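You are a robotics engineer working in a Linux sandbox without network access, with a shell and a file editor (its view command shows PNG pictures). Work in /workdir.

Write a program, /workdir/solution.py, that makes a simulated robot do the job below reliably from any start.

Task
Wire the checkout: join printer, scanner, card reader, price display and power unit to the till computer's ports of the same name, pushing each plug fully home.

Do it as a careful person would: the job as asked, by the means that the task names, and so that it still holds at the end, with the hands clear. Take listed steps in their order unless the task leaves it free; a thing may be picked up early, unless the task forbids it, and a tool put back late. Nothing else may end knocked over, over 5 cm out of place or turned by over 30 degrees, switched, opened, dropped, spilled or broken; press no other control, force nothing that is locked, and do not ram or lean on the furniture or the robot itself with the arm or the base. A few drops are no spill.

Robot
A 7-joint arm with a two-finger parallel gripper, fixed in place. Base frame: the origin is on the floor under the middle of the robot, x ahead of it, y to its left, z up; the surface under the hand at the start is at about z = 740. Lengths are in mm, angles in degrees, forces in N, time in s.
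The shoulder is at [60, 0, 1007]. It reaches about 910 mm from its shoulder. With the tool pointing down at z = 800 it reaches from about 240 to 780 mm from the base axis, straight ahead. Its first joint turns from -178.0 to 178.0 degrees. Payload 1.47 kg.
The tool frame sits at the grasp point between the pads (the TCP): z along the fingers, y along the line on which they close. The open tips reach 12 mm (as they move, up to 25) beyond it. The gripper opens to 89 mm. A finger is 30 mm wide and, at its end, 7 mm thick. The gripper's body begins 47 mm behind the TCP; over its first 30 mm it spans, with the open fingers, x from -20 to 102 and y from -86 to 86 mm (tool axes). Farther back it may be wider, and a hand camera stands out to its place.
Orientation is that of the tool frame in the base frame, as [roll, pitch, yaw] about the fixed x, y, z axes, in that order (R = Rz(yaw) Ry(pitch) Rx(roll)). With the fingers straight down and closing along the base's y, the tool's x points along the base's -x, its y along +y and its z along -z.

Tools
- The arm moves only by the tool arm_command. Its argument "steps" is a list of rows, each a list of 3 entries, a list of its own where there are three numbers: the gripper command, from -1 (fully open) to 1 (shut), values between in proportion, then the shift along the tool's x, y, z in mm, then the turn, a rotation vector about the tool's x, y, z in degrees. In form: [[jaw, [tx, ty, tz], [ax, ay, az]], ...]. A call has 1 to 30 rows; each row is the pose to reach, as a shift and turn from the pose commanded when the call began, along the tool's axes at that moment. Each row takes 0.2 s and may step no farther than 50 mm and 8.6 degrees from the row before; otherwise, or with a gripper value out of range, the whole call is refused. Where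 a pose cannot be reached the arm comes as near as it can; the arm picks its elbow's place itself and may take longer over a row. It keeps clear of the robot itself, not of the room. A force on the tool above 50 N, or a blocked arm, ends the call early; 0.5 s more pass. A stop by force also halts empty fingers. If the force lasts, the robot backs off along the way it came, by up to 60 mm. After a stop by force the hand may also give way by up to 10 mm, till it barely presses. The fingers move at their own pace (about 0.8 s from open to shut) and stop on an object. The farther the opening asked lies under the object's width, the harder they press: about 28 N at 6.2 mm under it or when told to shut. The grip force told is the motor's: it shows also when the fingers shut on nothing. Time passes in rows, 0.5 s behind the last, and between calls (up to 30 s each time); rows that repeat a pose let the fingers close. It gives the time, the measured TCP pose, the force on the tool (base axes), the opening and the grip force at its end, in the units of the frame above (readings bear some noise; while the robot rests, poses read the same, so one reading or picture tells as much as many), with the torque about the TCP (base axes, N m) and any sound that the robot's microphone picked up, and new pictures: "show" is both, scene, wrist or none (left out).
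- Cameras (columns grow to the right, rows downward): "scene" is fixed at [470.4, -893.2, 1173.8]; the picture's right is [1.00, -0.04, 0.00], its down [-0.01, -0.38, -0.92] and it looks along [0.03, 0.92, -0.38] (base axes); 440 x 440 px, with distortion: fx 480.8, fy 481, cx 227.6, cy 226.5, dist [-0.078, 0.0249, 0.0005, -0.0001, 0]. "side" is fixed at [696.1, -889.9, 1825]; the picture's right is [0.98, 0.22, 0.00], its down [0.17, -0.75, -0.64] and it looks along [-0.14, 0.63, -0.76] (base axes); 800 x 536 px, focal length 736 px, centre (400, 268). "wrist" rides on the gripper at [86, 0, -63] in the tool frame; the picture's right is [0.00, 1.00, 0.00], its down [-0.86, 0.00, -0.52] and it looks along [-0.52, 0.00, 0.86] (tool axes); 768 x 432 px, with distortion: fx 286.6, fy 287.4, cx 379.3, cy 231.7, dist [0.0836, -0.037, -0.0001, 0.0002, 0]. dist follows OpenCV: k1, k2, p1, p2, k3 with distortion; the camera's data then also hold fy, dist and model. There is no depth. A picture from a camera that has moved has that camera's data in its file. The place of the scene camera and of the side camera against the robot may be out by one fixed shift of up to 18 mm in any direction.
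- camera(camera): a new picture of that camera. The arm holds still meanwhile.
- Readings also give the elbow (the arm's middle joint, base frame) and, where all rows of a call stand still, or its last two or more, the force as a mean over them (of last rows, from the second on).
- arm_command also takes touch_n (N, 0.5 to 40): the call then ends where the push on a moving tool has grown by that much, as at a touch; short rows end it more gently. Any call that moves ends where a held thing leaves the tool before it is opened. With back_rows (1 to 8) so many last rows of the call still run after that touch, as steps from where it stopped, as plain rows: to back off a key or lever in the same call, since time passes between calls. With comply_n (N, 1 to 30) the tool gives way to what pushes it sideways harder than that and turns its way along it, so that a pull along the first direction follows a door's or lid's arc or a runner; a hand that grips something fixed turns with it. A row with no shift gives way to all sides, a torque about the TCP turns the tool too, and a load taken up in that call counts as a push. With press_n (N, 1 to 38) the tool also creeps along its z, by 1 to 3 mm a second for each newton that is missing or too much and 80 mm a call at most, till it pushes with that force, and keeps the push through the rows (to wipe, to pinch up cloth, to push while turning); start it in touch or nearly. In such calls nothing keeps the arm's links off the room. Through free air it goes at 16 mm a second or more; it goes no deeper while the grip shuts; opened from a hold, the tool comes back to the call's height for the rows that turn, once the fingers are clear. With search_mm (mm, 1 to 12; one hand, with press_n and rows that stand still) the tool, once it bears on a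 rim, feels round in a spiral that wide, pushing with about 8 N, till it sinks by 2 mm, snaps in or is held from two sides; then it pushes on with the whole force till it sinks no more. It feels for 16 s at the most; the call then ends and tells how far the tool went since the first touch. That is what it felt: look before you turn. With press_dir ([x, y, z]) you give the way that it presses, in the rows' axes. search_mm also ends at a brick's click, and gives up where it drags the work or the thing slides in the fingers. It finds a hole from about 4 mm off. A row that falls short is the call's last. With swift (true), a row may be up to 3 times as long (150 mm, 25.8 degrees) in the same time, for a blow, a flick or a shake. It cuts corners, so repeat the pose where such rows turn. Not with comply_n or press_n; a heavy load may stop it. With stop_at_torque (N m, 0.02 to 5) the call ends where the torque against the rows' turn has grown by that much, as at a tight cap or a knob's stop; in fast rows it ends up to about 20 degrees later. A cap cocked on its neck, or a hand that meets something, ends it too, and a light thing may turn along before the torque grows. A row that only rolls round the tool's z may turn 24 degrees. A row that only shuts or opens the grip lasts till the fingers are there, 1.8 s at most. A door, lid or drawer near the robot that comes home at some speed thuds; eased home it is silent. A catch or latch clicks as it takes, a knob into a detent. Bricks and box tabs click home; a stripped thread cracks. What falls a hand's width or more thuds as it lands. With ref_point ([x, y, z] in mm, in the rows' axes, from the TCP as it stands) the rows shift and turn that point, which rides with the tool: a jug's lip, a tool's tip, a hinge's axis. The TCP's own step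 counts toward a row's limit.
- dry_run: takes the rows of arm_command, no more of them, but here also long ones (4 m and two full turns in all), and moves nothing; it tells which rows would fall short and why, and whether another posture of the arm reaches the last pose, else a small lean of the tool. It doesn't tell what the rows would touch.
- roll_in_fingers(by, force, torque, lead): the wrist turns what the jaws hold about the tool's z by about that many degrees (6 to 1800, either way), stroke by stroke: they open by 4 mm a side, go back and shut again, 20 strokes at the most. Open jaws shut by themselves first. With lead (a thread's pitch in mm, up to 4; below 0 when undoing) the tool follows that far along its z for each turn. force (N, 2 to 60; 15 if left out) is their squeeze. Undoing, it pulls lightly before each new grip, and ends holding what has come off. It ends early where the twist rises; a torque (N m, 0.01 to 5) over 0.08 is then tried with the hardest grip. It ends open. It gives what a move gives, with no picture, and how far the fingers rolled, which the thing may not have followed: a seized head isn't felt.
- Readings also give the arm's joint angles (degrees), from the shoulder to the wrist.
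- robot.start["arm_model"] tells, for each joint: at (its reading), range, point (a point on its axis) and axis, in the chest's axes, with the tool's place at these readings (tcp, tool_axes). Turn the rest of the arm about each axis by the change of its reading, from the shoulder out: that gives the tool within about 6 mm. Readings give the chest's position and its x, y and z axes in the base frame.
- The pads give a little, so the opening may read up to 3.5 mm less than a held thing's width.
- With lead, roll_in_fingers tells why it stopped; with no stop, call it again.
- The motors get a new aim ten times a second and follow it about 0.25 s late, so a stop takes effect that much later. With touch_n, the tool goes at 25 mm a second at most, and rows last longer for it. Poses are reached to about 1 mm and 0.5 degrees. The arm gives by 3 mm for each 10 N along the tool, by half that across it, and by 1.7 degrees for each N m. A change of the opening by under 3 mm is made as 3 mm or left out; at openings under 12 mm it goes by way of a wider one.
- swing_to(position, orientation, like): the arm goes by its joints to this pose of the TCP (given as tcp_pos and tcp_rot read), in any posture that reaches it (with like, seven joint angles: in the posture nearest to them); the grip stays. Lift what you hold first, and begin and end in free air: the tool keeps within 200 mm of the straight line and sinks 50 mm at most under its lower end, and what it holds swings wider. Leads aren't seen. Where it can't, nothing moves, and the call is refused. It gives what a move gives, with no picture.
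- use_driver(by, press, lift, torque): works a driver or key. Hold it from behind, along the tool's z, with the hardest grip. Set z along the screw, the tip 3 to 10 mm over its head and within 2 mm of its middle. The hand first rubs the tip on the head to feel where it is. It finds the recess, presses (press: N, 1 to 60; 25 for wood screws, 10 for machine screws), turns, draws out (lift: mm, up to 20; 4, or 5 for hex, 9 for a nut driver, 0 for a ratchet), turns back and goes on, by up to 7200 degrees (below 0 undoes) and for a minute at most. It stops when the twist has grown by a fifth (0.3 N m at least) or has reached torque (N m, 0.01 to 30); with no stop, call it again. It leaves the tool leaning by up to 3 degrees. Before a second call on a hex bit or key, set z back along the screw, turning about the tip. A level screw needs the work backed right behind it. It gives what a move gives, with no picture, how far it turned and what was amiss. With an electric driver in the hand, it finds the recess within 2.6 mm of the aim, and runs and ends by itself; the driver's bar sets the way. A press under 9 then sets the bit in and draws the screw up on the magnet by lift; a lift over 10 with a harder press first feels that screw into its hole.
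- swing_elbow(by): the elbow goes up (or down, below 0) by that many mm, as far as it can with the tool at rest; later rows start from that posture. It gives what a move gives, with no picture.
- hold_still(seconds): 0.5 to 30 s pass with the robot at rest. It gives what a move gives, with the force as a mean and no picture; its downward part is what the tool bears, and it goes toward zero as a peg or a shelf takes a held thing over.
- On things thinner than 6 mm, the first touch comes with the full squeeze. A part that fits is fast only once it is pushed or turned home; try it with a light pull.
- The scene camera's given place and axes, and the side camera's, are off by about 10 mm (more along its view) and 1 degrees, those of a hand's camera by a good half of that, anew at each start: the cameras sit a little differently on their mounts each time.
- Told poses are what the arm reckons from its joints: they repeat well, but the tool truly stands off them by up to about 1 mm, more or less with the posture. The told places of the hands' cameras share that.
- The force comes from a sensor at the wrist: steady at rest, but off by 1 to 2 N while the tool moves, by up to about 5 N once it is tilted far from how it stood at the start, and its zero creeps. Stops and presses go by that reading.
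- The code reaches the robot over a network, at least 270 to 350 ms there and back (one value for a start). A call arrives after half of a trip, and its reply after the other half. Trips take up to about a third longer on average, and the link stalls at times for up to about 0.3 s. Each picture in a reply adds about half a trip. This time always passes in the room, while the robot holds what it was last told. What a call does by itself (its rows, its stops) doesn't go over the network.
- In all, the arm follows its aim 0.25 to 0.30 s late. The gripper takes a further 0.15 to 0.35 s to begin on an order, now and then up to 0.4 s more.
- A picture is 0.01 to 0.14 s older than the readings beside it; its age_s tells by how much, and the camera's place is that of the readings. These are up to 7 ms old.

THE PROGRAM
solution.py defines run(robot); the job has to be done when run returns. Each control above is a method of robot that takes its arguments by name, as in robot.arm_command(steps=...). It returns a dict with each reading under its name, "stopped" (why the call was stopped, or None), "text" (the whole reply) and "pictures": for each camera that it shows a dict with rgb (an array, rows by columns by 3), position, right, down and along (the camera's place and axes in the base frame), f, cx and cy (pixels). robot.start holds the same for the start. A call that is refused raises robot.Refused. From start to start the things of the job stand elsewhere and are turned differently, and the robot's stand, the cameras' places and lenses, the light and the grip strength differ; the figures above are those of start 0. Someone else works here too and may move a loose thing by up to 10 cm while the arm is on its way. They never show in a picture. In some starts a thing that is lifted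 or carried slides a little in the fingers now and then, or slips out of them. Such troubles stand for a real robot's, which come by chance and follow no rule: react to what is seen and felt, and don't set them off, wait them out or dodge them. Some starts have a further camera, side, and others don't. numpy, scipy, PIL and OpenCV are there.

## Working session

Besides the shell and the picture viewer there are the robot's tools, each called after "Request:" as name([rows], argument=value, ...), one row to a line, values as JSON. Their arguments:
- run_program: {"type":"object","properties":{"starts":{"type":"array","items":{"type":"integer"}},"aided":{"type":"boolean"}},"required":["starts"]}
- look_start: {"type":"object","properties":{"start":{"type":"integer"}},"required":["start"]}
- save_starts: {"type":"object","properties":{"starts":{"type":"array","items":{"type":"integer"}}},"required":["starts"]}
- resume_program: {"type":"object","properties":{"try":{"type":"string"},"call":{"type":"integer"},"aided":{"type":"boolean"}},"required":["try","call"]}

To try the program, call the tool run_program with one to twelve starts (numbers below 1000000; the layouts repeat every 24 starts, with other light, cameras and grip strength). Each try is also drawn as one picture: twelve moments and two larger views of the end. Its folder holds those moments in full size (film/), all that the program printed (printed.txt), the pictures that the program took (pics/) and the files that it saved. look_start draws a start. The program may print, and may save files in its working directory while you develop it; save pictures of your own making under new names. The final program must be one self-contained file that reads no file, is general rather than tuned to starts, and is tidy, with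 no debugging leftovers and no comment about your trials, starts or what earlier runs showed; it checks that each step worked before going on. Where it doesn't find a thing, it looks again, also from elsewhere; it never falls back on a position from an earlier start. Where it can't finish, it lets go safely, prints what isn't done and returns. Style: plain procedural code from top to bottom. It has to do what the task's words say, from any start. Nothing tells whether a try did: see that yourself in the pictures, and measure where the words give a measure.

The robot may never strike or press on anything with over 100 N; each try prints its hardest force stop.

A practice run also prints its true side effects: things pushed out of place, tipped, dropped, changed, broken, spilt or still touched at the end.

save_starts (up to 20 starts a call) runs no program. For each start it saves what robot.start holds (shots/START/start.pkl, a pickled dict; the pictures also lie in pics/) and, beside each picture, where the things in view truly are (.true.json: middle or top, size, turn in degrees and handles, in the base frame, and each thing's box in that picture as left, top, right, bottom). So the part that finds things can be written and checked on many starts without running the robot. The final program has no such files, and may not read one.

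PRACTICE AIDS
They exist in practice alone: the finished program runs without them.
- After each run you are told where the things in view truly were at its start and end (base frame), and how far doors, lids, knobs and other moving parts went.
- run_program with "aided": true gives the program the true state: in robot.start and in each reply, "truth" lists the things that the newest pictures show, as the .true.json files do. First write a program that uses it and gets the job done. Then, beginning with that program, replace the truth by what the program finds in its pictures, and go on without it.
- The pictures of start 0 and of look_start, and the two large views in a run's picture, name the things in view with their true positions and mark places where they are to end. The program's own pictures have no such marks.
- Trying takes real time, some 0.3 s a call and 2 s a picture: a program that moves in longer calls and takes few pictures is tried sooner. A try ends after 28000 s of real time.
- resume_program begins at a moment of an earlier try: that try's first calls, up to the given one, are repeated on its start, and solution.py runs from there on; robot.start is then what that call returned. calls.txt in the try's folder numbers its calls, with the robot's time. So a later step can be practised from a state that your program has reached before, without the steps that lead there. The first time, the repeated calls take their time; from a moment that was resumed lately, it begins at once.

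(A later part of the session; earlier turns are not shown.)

Request:
run_program(starts=[72001,72003,72005,72007,72010,72011,72014,72015,72017,72019,72020,72022])

```text
start 72001: the program ran to its end; ended at 909 s after 364 calls; force stops 0; side effects: none; picture: runs/032_start72001/film.png
truly, at the start (base frame, mm): blue lead middle [531.0, 372.0, 743.0]; blue plug middle [654.0, 409.0, 746.0], turned -95.0 degrees; blue plug middle [645.0, 313.0, 746.0], turned -95.0 degrees; green lead middle [434.0, -36.0, 743.0]; green plug middle [536.0, 43.0, 747.0], turned -71.0 degrees; green plug middle [561.0, -48.0, 746.0], turned -74.0 degrees; yellow lead middle [469.0, 146.0, 743.0]; yellow plug middle [573.0, 233.0, 746.0], turned -68.0 degrees; yellow plug middle [591.0, 139.0, 747.0], turned -66.0 degrees; white lead middle [473.0, -181.0, 743.0]; white plug middle [583.0, -115.0, 746.0], turned -81.0 degrees; white plug middle [598.0, -210.0, 746.0], turned -81.0 degrees; red lead middle [544.0, 55.0, 743.0]; red plug middle [669.0, 86.0, 746.0], turned -96.0 degrees; red plug middle [656.0, -9.0, 746.0], turned -98.0 degrees
truly, at the end (base frame, mm): blue lead middle [590.0, 273.0, 753.0]; blue plug middle [696.0, 385.0, 770.0], turned -89.0 degrees; blue plug middle [696.0, 158.0, 770.0], turned -90.0 degrees; green lead middle [582.0, 185.0, 752.0]; green plug middle [696.0, 255.0, 770.0], turned -89.0 degrees; green plug middle [696.0, 111.0, 771.0], turned -90.0 degrees; yellow lead middle [586.0, -36.0, 751.0]; yellow plug middle [698.0, 65.0, 770.0], turned -90.0 degrees; yellow plug middle [699.0, -125.0, 770.0], turned -90.0 degrees; white lead middle [594.0, -104.0, 753.0]; white plug middle [696.0, 19.0, 771.0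], turned -89.0 degrees; white plug middle [696.0, -225.0, 771.0], turned -91.0 degrees; red lead middle [606.0, -176.0, 754.0]; red plug middle [695.0, -27.0, 770.0], turned -89.0 degrees; red plug middle [697.0, -322.0, 771.0], turned -90.0 degrees
All ten plugs are home.

start 72003: the program ran to its end; ended at 799 s after 315 calls; force stops 0; side effects: none; picture: runs/032_start72003/film.png
truly, at the start (base frame, mm): blue lead middle [553.0, 194.0, 743.0]; blue plug middle [627.0, 299.0, 746.0], turned -57.0 degrees; blue plug middle [679.0, 218.0, 746.0], turned -57.0 degrees; green lead middle [511.0, -177.0, 743.0]; green plug middle [640.0, -189.0, 746.0], turned -118.0 degrees; green plug middle [595.0, -274.0, 746.0], turned -118.0 degrees; yellow lead middle [531.0, 66.0, 743.0]; yellow plug middle [632.0, 147.0, 746.0], turned -73.0 degrees; yellow plug middle [660.0, 55.0, 746.0], turned -73.0 degrees; white lead middle [511.0, -398.0, 743.0]; white plug middle [621.0, -332.0, 746.0], turned -81.0 degrees; white plug middle [636.0, -426.0, 746.0], turned -81.0 degrees; red lead middle [497.0, -63.0, 743.0]; red plug middle [621.0, -33.0, 746.0], turned -97.0 degrees; red plug middle [609.0, -128.0, 746.0], turned -102.0 degrees
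truly, at the end (base frame, mm): blue lead middle [590.0, 173.0, 752.0]; blue plug middle [696.0, 285.0, 769.0], turned -89.0 degrees; blue plug middle [696.0, 58.0, 770.0], turned -90.0 degrees; green lead middle [582.0, 77.0, 752.0]; green plug middle [695.0, 155.0, 771.0], turned -89.0 degrees; green plug middle [696.0, 12.0, 771.0], turned -90.0 degrees; yellow lead middle [586.0, -134.0, 751.0]; yellow plug middle [698.0, -35.0, 770.0], turned -90.0 degrees; yellow plug middle [698.0, -225.0, 770.0], turned -90.0 degrees; white lead middle [593.0, -202.0, 753.0]; white plug middle [695.0, -81.0, 771.0], turned -89.0 degrees; white plug middle [696.0, -324.0, 770.0], turned -92.0 degrees; red lead middle [606.0, -274.0, 754.0]; red plug middle [696.0, -127.0, 770.0], turned -90.0 degrees; red plug middle [697.0, -422.0, 771.0], turned -90.0 degrees
All ten plugs are home.

start 72005: the program ran to its end; ended at 823 s after 306 calls; force stops 0; side effects: none; picture: runs/032_start72005/film.png
truly, at the start (base frame, mm): blue lead middle [437.0, 378.0, 744.0]; blue plug middle [550.0, 433.0, 746.0], turned -84.0 degrees; blue plug middle [560.0, 348.0, 747.0], turned -87.0 degrees; green lead middle [534.0, -5.0, 743.0]; green plug middle [652.0, 29.0, 746.0], turned -90.0 degrees; green plug middle [651.0, -65.0, 746.0], turned -103.0 degrees; yellow lead middle [547.0, 359.0, 743.0]; yellow plug middle [676.0, 366.0, 746.0], turned -108.0 degrees; yellow plug middle [646.0, 274.0, 746.0], turned -108.0 degrees; white lead middle [544.0, -128.0, 743.0]; white plug middle [674.0, -116.0, 746.0], turned -101.0 degrees; white plug middle [643.0, -205.0, 746.0], turned -111.0 degrees; red lead middle [513.0, 167.0, 743.0]; red plug middle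 [627.0, 225.0, 746.0], turned -85.0 degrees; red plug middle [636.0, 130.0, 746.0], turned -85.0 degrees
truly, at the end (base frame, mm): blue lead middle [591.0, 375.0, 751.0]; blue plug middle [696.0, 485.0, 770.0], turned -89.0 degrees; blue plug middle [696.0, 258.0, 771.0], turned -90.0 degrees; green lead middle [583.0, 275.0, 752.0]; green plug middle [696.0, 355.0, 770.0], turned -89.0 degrees; green plug middle [696.0, 211.0, 771.0], turned -90.0 degrees; yellow lead middle [586.0, 65.0, 751.0]; yellow plug middle [698.0, 165.0, 770.0], turned -90.0 degrees; yellow plug middle [698.0, -25.0, 770.0], turned -90.0 degrees; white lead middle [593.0, 0.0, 753.0]; white plug middle [696.0, 119.0, 771.0], turned -89.0 degrees; white plug middle [695.0, -124.0, 771.0], turned -90.0 degrees; red lead middle [606.0, -75.0, 754.0]; red plug middle [696.0, 73.0, 770.0], turned -90.0 degrees; red plug middle [697.0, -222.0, 770.0], turned -90.0 degrees; orange gum box middle [508.0, -360.0, 758.0], turned -92.0 degrees
All ten plugs are home.

start 72007: the program ran to its end; ended at 900 s after 346 calls; force stops 0; side effects: none; picture: runs/032_start72007/film.png
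truly, at the start (base frame, mm): blue lead middle [492.0, 351.0, 743.0]; blue plug middle [620.0, 351.0, 746.0], turned -112.0 degrees; blue plug middle [584.0, 262.0, 746.0], turned -112.0 degrees; green lead middle [554.0, -192.0, 743.0]; green plug middle [648.0, -105.0, 746.0], turned -69.0 degrees; green plug middle [682.0, -194.0, 746.0], turned -69.0 degrees; yellow lead middle [547.0, 178.0, 744.0]; yellow plug middle [664.0, 233.0, 746.0], turned -85.0 degrees; yellow plug middle [671.0, 137.0, 746.0], turned -85.0 degrees; white lead middle [420.0, -225.0, 743.0]; white plug middle [543.0, -190.0, 747.0], turned -96.0 degrees; white plug middle [533.0, -285.0, 746.0], turned -96.0 degrees; red lead middle [510.0, 76.0, 743.0]; red plug middle [635.0, 70.0, 746.0], turned -117.0 degrees; red plug middle [600.0, -19.0, 746.0], turned -114.0 degrees
truly, at the end (base frame, mm): blue lead middle [590.0, 223.0, 753.0]; blue plug middle [696.0, 335.0, 770.0], turned -89.0 degrees; blue plug middle [696.0, 108.0, 771.0], turned -90.0 degrees; green lead middle [582.0, 126.0, 754.0]; green plug middle [695.0, 205.0, 771.0], turned -90.0 degrees; green plug middle [696.0, 61.0, 771.0], turned -90.0 degrees; yellow lead middle [585.0, -76.0, 751.0]; yellow plug middle [698.0, 15.0, 770.0], turned -90.0 degrees; yellow plug middle [698.0, -175.0, 770.0], turned -91.0 degrees; white lead middle [593.0, -148.0, 753.0]; white plug middle [696.0, -31.0, 771.0], turned -89.0 degrees; white plug middle [695.0, -275.0, 771.0], turned -91.0 degrees; red lead middle [607.0, -225.0, 754.0]; red plug middle [697.0, -77.0, 771.0], turned -90.0 degrees; red plug middle [697.0, -372.0, 770.0], turned -90.0 degrees
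All ten plugs are home.

start 72010: the program ran to its end; ended at 779 s after 298 calls; force stops 0; side effects: none; picture: runs/032_start72010/film.png
truly, at the start (base frame, mm): blue lead middle [463.0, 222.0, 743.0]; blue plug middle [564.0, 301.0, 746.0], turned -74.0 degrees; blue plug middle [590.0, 209.0, 746.0], turned -74.0 degrees; green lead middle [441.0, -63.0, 743.0]; green plug middle [569.0, -51.0, 746.0], turned -107.0 degrees; green plug middle [541.0, -143.0, 746.0], turned -107.0 degrees; yellow lead middle [503.0, 51.0, 743.0]; yellow plug middle [597.0, 140.0, 746.0], turned -68.0 degrees; yellow plug middle [633.0, 51.0, 746.0], turned -68.0 degrees; white lead middle [544.0, -322.0, 743.0]; white plug middle [665.0, -279.0, 746.0], turned -93.0 degrees; white plug middle [661.0, -375.0, 746.0], turned -93.0 degrees; red lead middle [548.0, -73.0, 743.0]; red plug middle [658.0, -25.0, 746.0], turned -82.0 degrees; red plug middle [671.0, -120.0, 746.0], turned -82.0 degrees
truly, at the end (base frame, mm): blue lead middle [590.0, 173.0, 753.0]; blue plug middle [696.0, 285.0, 770.0], turned -89.0 degrees; blue plug middle [696.0, 57.0, 771.0], turned -90.0 degrees; green lead middle [581.0, 88.0, 754.0]; green plug middle [695.0, 155.0, 771.0], turned -89.0 degrees; green plug middle [696.0, 11.0, 771.0], turned -90.0 degrees; yellow lead middle [586.0, -124.0, 751.0]; yellow plug middle [698.0, -35.0, 770.0], turned -90.0 degrees; yellow plug middle [698.0, -225.0, 770.0], turned -90.0 degrees; white lead middle [593.0, -203.0, 754.0]; white plug middle [696.0, -81.0, 771.0], turned -90.0 degrees; white plug middle [696.0, -325.0, 771.0], turned -91.0 degrees; red lead middle [607.0, -274.0, 754.0]; red plug middle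 [696.0, -127.0, 770.0], turned -90.0 degrees; red plug middle [697.0, -422.0, 770.0], turned -90.0 degrees
All ten plugs are home.

start 72011: the program ran to its end; ended at 758 s after 309 calls; force stops 0; side effects: none; picture: runs/032_start72011/film.png
truly, at the start (base frame, mm): blue lead middle [493.0, 371.0, 743.0]; blue plug middle [619.0, 395.0, 746.0], turned -101.0 degrees; blue plug middle [600.0, 301.0, 746.0], turned -101.0 degrees; green lead middle [553.0, -96.0, 743.0]; green plug middle [678.0, -69.0, 746.0], turned -100.0 degrees; green plug middle [662.0, -163.0, 746.0], turned -100.0 degrees; yellow lead middle [497.0, 148.0, 743.0]; yellow plug middle [585.0, 244.0, 746.0], turned -64.0 degrees; yellow plug middle [627.0, 158.0, 746.0], turned -64.0 degrees; white lead middle [531.0, -275.0, 743.0]; white plug middle [657.0, -252.0, 746.0], turned -102.0 degrees; white plug middle [637.0, -346.0, 746.0], turned -102.0 degrees; red lead middle [554.0, 44.0, 743.0]; red plug middle [680.0, 71.0, 746.0], turned -100.0 degrees; red plug middle [663.0, -24.0, 746.0], turned -100.0 degrees
truly, at the end (base frame, mm): blue lead middle [590.0, 273.0, 753.0]; blue plug middle [696.0, 385.0, 770.0], turned -89.0 degrees; blue plug middle [696.0, 158.0, 771.0], turned -90.0 degrees; green lead middle [583.0, 175.0, 753.0]; green plug middle [696.0, 255.0, 771.0], turned -90.0 degrees; green plug middle [696.0, 111.0, 771.0], turned -90.0 degrees; yellow lead middle [586.0, -35.0, 751.0]; yellow plug middle [698.0, 65.0, 770.0], turned -90.0 degrees; yellow plug middle [698.0, -125.0, 770.0], turned -90.0 degrees; white lead middle [594.0, -103.0, 753.0]; white plug middle [696.0, 19.0, 770.0], turned -90.0 degrees; white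 plug middle [696.0, -224.0, 771.0], turned -90.0 degrees; red lead middle [607.0, -176.0, 755.0]; red plug middle [697.0, -27.0, 770.0], turned -90.0 degrees; red plug middle [696.0, -322.0, 771.0], turned -90.0 degrees
All ten plugs are home.

start 72014: the program ran to its end; ended at 799 s after 310 calls; force stops 0; side effects: none; picture: runs/032_start72014/film.png
truly, at the start (base frame, mm): blue lead middle [554.0, 302.0, 743.0]; blue plug middle [682.0, 294.0, 746.0], turned -116.0 degrees; blue plug middle [640.0, 207.0, 746.0], turned -116.0 degrees; green lead middle [449.0, -158.0, 743.0]; green plug middle [525.0, -55.0, 747.0], turned -58.0 degrees; green plug middle [576.0, -137.0, 746.0], turned -58.0 degrees; yellow lead middle [496.0, 124.0, 743.0]; yellow plug middle [621.0, 159.0, 746.0], turned -96.0 degrees; yellow plug middle [611.0, 64.0, 746.0], turned -96.0 degrees; white lead middle [505.0, -319.0, 743.0]; white plug middle [633.0, -304.0, 746.0], turned -105.0 degrees; white plug middle [607.0, -397.0, 746.0], turned -105.0 degrees; red lead middle [535.0, -41.0, 743.0]; red plug middle [654.0, 22.0, 746.0], turned -97.0 degrees; red plug middle [641.0, -73.0, 746.0], turned -97.0 degrees
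truly, at the end (base frame, mm): blue lead middle [590.0, 174.0, 752.0]; blue plug middle [696.0, 285.0, 770.0], turned -89.0 degrees; blue plug middle [696.0, 58.0, 771.0], turned -91.0 degrees; green lead middle [582.0, 88.0, 752.0]; green plug middle [695.0, 155.0, 771.0], turned -90.0 degrees; green plug middle [696.0, 11.0, 771.0], turned -90.0 degrees; yellow lead middle [586.0, -135.0, 751.0]; yellow plug middle [698.0, -35.0, 770.0], turned -90.0 degrees; yellow plug middle [697.0, -225.0, 770.0], turned -90.0 degrees; white lead middle [593.0, -200.0, 754.0]; white plug middle [696.0, -81.0, 771.0], turned -90.0 degrees; white plug middle [696.0, -325.0, 771.0], turned -90.0 degrees; red lead middle [609.0, -281.0, 754.0]; red plug middle [697.0, -127.0, 770.0], turned -90.0 degrees; red plug middle [696.0, -422.0, 770.0], turned -90.0 degrees
All ten plugs are home.

start 72015: the program ran to its end; ended at 963 s after 360 calls; force stops 0; side effects: none; picture: runs/032_start72015/film.png
truly, at the start (base frame, mm): blue lead middle [502.0, 297.0, 743.0]; blue plug middle [618.0, 352.0, 746.0], turned -86.0 degrees; blue plug middle [624.0, 256.0, 746.0], turned -86.0 degrees; green lead middle [452.0, -61.0, 744.0]; green plug middle [571.0, -13.0, 746.0], turned -90.0 degrees; green plug middle [571.0, -109.0, 746.0], turned -90.0 degrees; yellow lead middle [498.0, 120.0, 743.0]; yellow plug middle [603.0, 196.0, 746.0], turned -76.0 degrees; yellow plug middle [626.0, 103.0, 746.0], turned -76.0 degrees; white lead middle [511.0, -239.0, 743.0]; white plug middle [606.0, -152.0, 746.0], turned -70.0 degrees; white plug middle [639.0, -243.0, 746.0], turned -70.0 degrees; red lead middle [549.0, -92.0, 743.0]; red plug middle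 [643.0, -4.0, 746.0], turned -69.0 degrees; red plug middle [678.0, -94.0, 746.0], turned -69.0 degrees
truly, at the end (base frame, mm): blue lead middle [590.0, 223.0, 753.0]; blue plug middle [696.0, 335.0, 770.0], turned -89.0 degrees; blue plug middle [695.0, 108.0, 770.0], turned -90.0 degrees; green lead middle [581.0, 136.0, 753.0]; green plug middle [695.0, 205.0, 770.0], turned -89.0 degrees; green plug middle [696.0, 61.0, 771.0], turned -90.0 degrees; yellow lead middle [586.0, -86.0, 751.0]; yellow plug middle [698.0, 15.0, 770.0], turned -89.0 degrees; yellow plug middle [698.0, -175.0, 770.0], turned -90.0 degrees; white lead middle [594.0, -153.0, 754.0]; white plug middle [696.0, -31.0, 771.0], turned -90.0 degrees; white plug middle [696.0, -275.0, 771.0], turned -91.0 degrees; red lead middle [607.0, -223.0, 753.0]; red plug middle [697.0, -77.0, 770.0], turned -90.0 degrees; red plug middle [696.0, -372.0, 770.0], turned -90.0 degrees
The red cord slipped out of the fingers; looking at the table again.
All ten plugs are home.

start 72017: the program ran to its end; ended at 906 s after 348 calls; force stops 0; side effects: none; picture: runs/032_start72017/film.png
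truly, at the start (base frame, mm): blue lead middle [460.0, 163.0, 743.0]; blue plug middle [571.0, 227.0, 746.0], turned -82.0 degrees; blue plug middle [584.0, 132.0, 746.0], turned -82.0 degrees; green lead middle [479.0, -212.0, 744.0]; green plug middle [583.0, -140.0, 746.0], turned -79.0 degrees; green plug middle [607.0, -234.0, 746.0], turned -78.0 degrees; yellow lead middle [563.0, 144.0, 744.0]; yellow plug middle [682.0, 199.0, 746.0], turned -88.0 degrees; yellow plug middle [685.0, 103.0, 746.0], turned -88.0 degrees; white lead middle [538.0, -374.0, 743.0]; white plug middle [666.0, -364.0, 746.0], turned -108.0 degrees; white plug middle [637.0, -456.0, 746.0], turned -108.0 degrees; red lead middle [532.0, -135.0, 743.0]; red plug middle [611.0, -33.0, 746.0], turned -60.0 degrees; red plug middle [659.0, -117.0, 746.0], turned -58.0 degrees
truly, at the end (base frame, mm): blue lead middle [590.0, 174.0, 753.0]; blue plug middle [696.0, 285.0, 770.0], turned -89.0 degrees; blue plug middle [696.0, 58.0, 771.0], turned -90.0 degrees; green lead middle [581.0, 86.0, 753.0]; green plug middle [695.0, 155.0, 770.0], turned -89.0 degrees; green plug middle [696.0, 11.0, 771.0], turned -90.0 degrees; yellow lead middle [586.0, -135.0, 751.0]; yellow plug middle [698.0, -35.0, 770.0], turned -90.0 degrees; yellow plug middle [698.0, -225.0, 770.0], turned -90.0 degrees; white lead middle [594.0, -203.0, 753.0]; white plug middle [696.0, -81.0, 771.0], turned -90.0 degrees; white plug middle [696.0, -325.0, 771.0], turned -90.0 degrees; red lead middle [607.0, -275.0, 754.0]; red plug middle [696.0, -127.0, 771.0], turned -90.0 degrees; red plug middle [697.0, -421.0, 770.0], turned -91.0 degrees
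All ten plugs are home.

start 72019: the program ran to its end; ended at 890 s after 329 calls; force stops 0; side effects: none; picture: runs/032_start72019/film.png
truly, at the start (base frame, mm): blue lead middle [530.0, 379.0, 743.0]; blue plug middle [654.0, 412.0, 746.0], turned -97.0 degrees; blue plug middle [642.0, 316.0, 746.0], turned -97.0 degrees; green lead middle [517.0, -64.0, 744.0]; green plug middle [632.0, -9.0, 746.0], turned -87.0 degrees; green plug middle [637.0, -105.0, 746.0], turned -87.0 degrees; yellow lead middle [557.0, 104.0, 743.0]; yellow plug middle [632.0, 211.0, 746.0], turned -57.0 degrees; yellow plug middle [684.0, 130.0, 746.0], turned -57.0 degrees; white lead middle [543.0, -244.0, 743.0]; white plug middle [647.0, -169.0, 746.0], turned -76.0 degrees; white plug middle [670.0, -262.0, 746.0], turned -76.0 degrees; red lead middle [545.0, -21.0, 743.0]; red plug middle [657.0, 41.0, 746.0], turned -83.0 degrees; red plug middle [670.0, -54.0, 746.0], turned -84.0 degrees
truly, at the end (base frame, mm): blue lead middle [590.0, 220.0, 752.0]; blue plug middle [696.0, 335.0, 770.0], turned -90.0 degrees; blue plug middle [696.0, 108.0, 770.0], turned -90.0 degrees; green lead middle [582.0, 137.0, 753.0]; green plug middle [696.0, 205.0, 771.0], turned -90.0 degrees; green plug middle [696.0, 62.0, 771.0], turned -90.0 degrees; yellow lead middle [586.0, -85.0, 751.0]; yellow plug middle [698.0, 15.0, 770.0], turned -90.0 degrees; yellow plug middle [698.0, -174.0, 770.0], turned -90.0 degrees; white lead middle [594.0, -153.0, 754.0]; white plug middle [696.0, -31.0, 771.0], turned -90.0 degrees; white plug middle [696.0, -275.0, 771.0], turned -91.0 degrees; red lead middle [607.0, -225.0, 753.0]; red plug middle [696.0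, -77.0, 770.0], turned -90.0 degrees; red plug middle [696.0, -372.0, 770.0], turned -90.0 degrees
All ten plugs are home.

start 72020: the program ran to its end; ended at 787 s after 315 calls; force stops 0; side effects: none; picture: runs/032_start72020/film.png
truly, at the start (base frame, mm): blue lead middle [499.0, 142.0, 743.0]; blue plug middle [608.0, 210.0, 746.0], turned -80.0 degrees; blue plug middle [625.0, 116.0, 746.0], turned -80.0 degrees; green lead middle [561.0, -162.0, 743.0]; green plug middle [687.0, -137.0, 746.0], turned -101.0 degrees; green plug middle [668.0, -231.0, 746.0], turned -101.0 degrees; yellow lead middle [434.0, 23.0, 744.0]; yellow plug middle [555.0, 76.0, 746.0], turned -91.0 degrees; yellow plug middle [555.0, -16.0, 747.0], turned -87.0 degrees; white lead middle [443.0, -378.0, 743.0]; white plug middle [559.0, -324.0, 746.0], turned -87.0 degrees; white plug middle [564.0, -420.0, 746.0], turned -87.0 degrees; red lead middle [514.0, 14.0, 743.0]; red plug middle [644.0, 22.0, 746.0], turned -109.0 degrees; red plug middle [610.0, -69.0, 746.0], turned -105.0 degrees
truly, at the end (base frame, mm): blue lead middle [590.0, 170.0, 753.0]; blue plug middle [696.0, 285.0, 771.0], turned -89.0 degrees; blue plug middle [696.0, 58.0, 770.0], turned -90.0 degrees; green lead middle [582.0, 77.0, 752.0]; green plug middle [696.0, 155.0, 770.0], turned -89.0 degrees; green plug middle [695.0, 11.0, 770.0], turned -90.0 degrees; yellow lead middle [587.0, -127.0, 752.0]; yellow plug middle [698.0, -35.0, 770.0], turned -90.0 degrees; yellow plug middle [698.0, -225.0, 770.0], turned -90.0 degrees; white lead middle [594.0, -200.0, 754.0]; white plug middle [696.0, -81.0, 771.0], turned -89.0 degrees; white plug middle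 [696.0, -325.0, 771.0], turned -90.0 degrees; red lead middle [607.0, -274.0, 754.0]; red plug middle [697.0, -127.0, 770.0], turned -90.0 degrees; red plug middle [696.0, -422.0, 771.0], turned -90.0 degrees
All ten plugs are home.

start 72022: the program ran to its end; ended at 821 s after 330 calls; force stops 0; side effects: none; picture: runs/032_start72022/film.png
truly, at the start (base frame, mm): blue lead middle [529.0, 349.0, 743.0]; blue plug middle [657.0, 352.0, 746.0], turned -110.0 degrees; blue plug middle [623.0, 262.0, 746.0], turned -110.0 degrees; green lead middle [485.0, -82.0, 744.0]; green plug middle [607.0, -108.0, 746.0], turned -119.0 degrees; green plug middle [558.0, -189.0, 746.0], turned -122.0 degrees; yellow lead middle [523.0, 174.0, 743.0]; yellow plug middle [652.0, 188.0, 746.0], turned -105.0 degrees; yellow plug middle [627.0, 96.0, 746.0], turned -105.0 degrees; white lead middle [543.0, -374.0, 743.0]; white plug middle [624.0, -275.0, 746.0], turned -62.0 degrees; white plug middle [670.0, -359.0, 746.0], turned -62.0 degrees; red lead middle [511.0, 2.0, 743.0]; red plug middle [633.0, 40.0, 746.0], turned -91.0 degrees; red plug middle [626.0, -54.0, 746.0], turned -98.0 degrees
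truly, at the end (base frame, mm): blue lead middle [590.0, 224.0, 753.0]; blue plug middle [696.0, 335.0, 770.0], turned -89.0 degrees; blue plug middle [696.0, 108.0, 771.0], turned -90.0 degrees; green lead middle [582.0, 136.0, 753.0]; green plug middle [696.0, 205.0, 771.0], turned -89.0 degrees; green plug middle [696.0, 61.0, 771.0], turned -90.0 degrees; yellow lead middle [586.0, -85.0, 751.0]; yellow plug middle [698.0, 15.0, 770.0], turned -89.0 degrees; yellow plug middle [698.0, -175.0, 770.0], turned -90.0 degrees; white lead middle [594.0, -153.0, 754.0]; white plug middle [696.0, -31.0, 771.0], turned -89.0 degrees; white plug middle [696.0, -275.0, 771.0], turned -91.0 degrees; red lead middle [606.0, -225.0, 754.0]; red plug middle [696.0, -77.0, 771.0], turned -90.0 degrees; red plug middle [697.0, -372.0, 770.0], turned -90.0 degrees
All ten plugs are home.
```

```bash
cd /workdir; cmp solution.py runs/032_start72022/solution.py && echo same; grep -n -i -E "devlog|pickle|open\(|truth|start [0-9]|trial run|#dev" solution.py; python3 - <<'E'
import glob,cv2,numpy as np
ims=[]
for d in sorted(glob.glob('runs/032_*')):
    im=cv2.imread(d+'/film.png'); a=im[400:600,1020:1220]
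    f=sorted(glob.glob(d+'/film/*'))
    ims.append(cv2.resize(a,(400,400),interpolation=cv2.INTER_CUBIC))
print(f)
cv2.imwrite('tmp/a.png',np.vstack([np.hstack(ims[i:i+4]) for i in range(0,12,4)]))
E
```

```text
same
['runs/032_start72022/film/00_0s.png', 'runs/032_start72022/film/01_25s.png', 'runs/032_start72022/film/02_52s.png', 'runs/032_start72022/film/03_97s.png', 'runs/032_start72022/film/04_130s.png', 'runs/032_start72022/film/05_181s.png', 'runs/032_start72022/film/06_239s.png', 'runs/032_start72022/film/07_313s.png', 'runs/032_start72022/film/08_405s.png', 'runs/032_start72022/film/09_523s.png', 'runs/032_start72022/film/10_653s.png', 'runs/032_start72022/film/11_821s.png']
```

View /workdir/tmp/a.png

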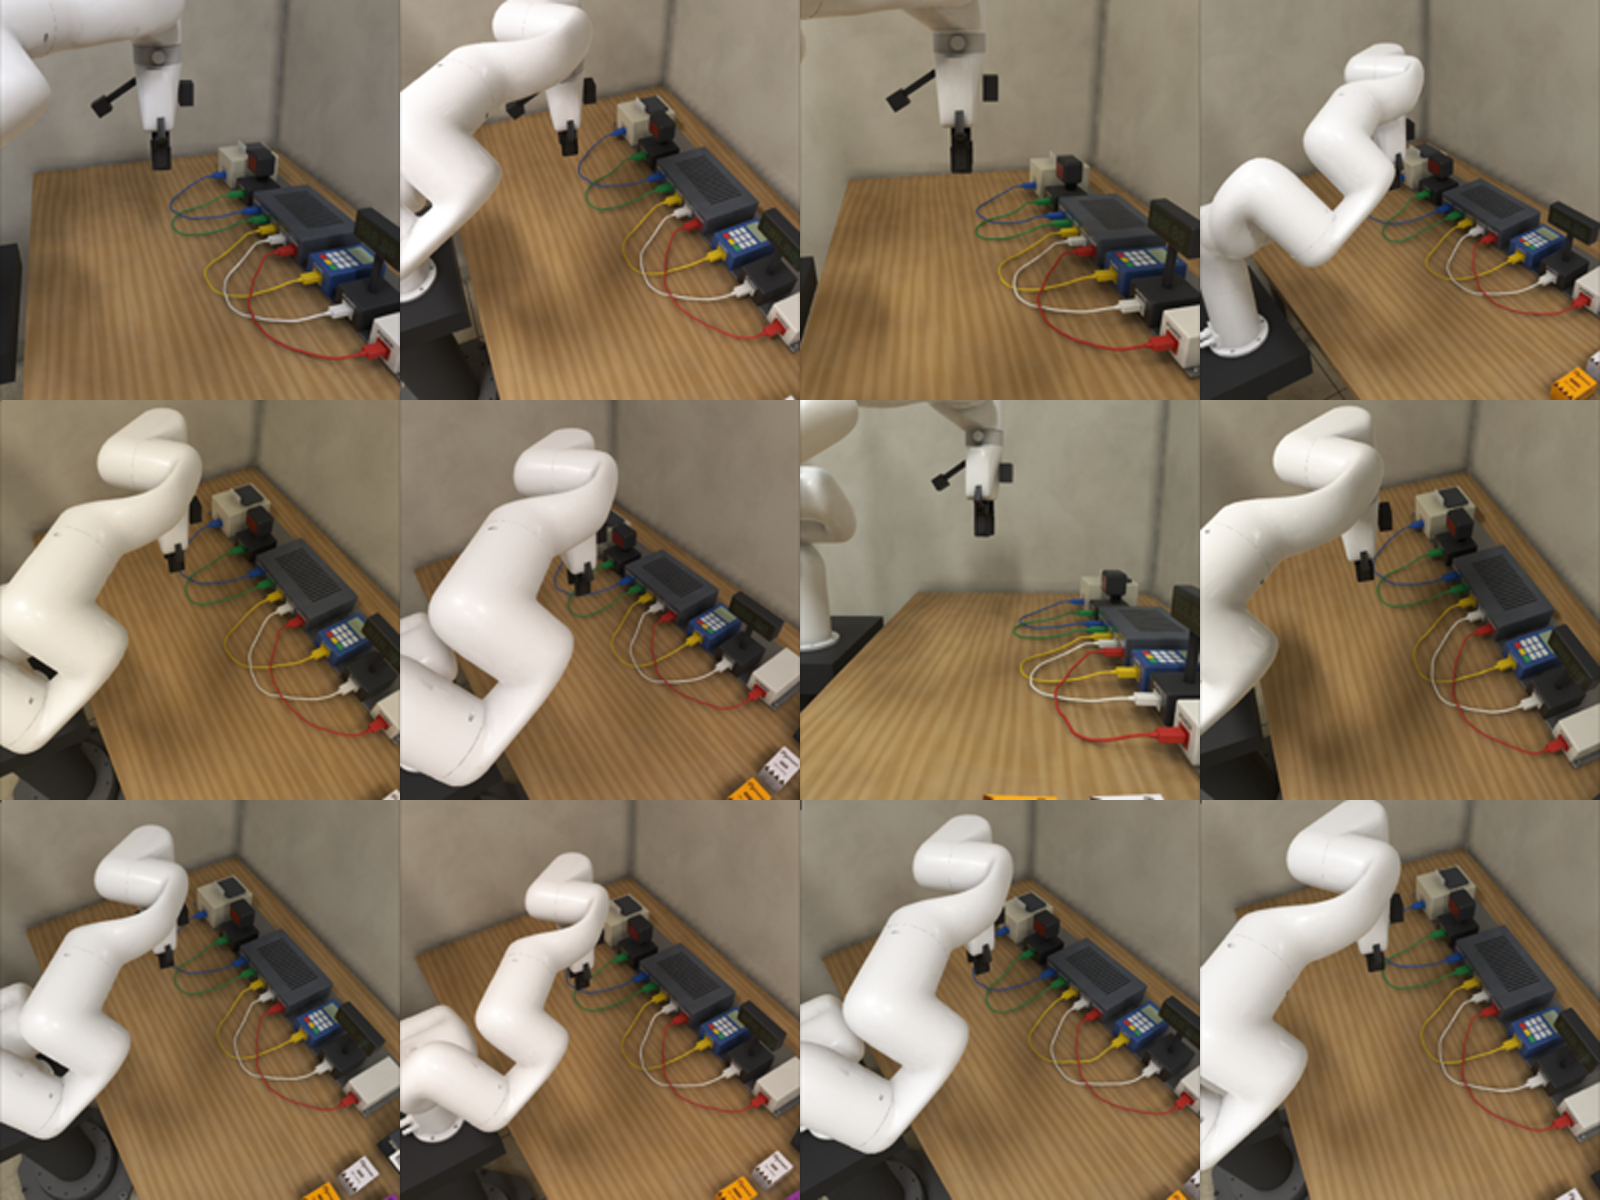

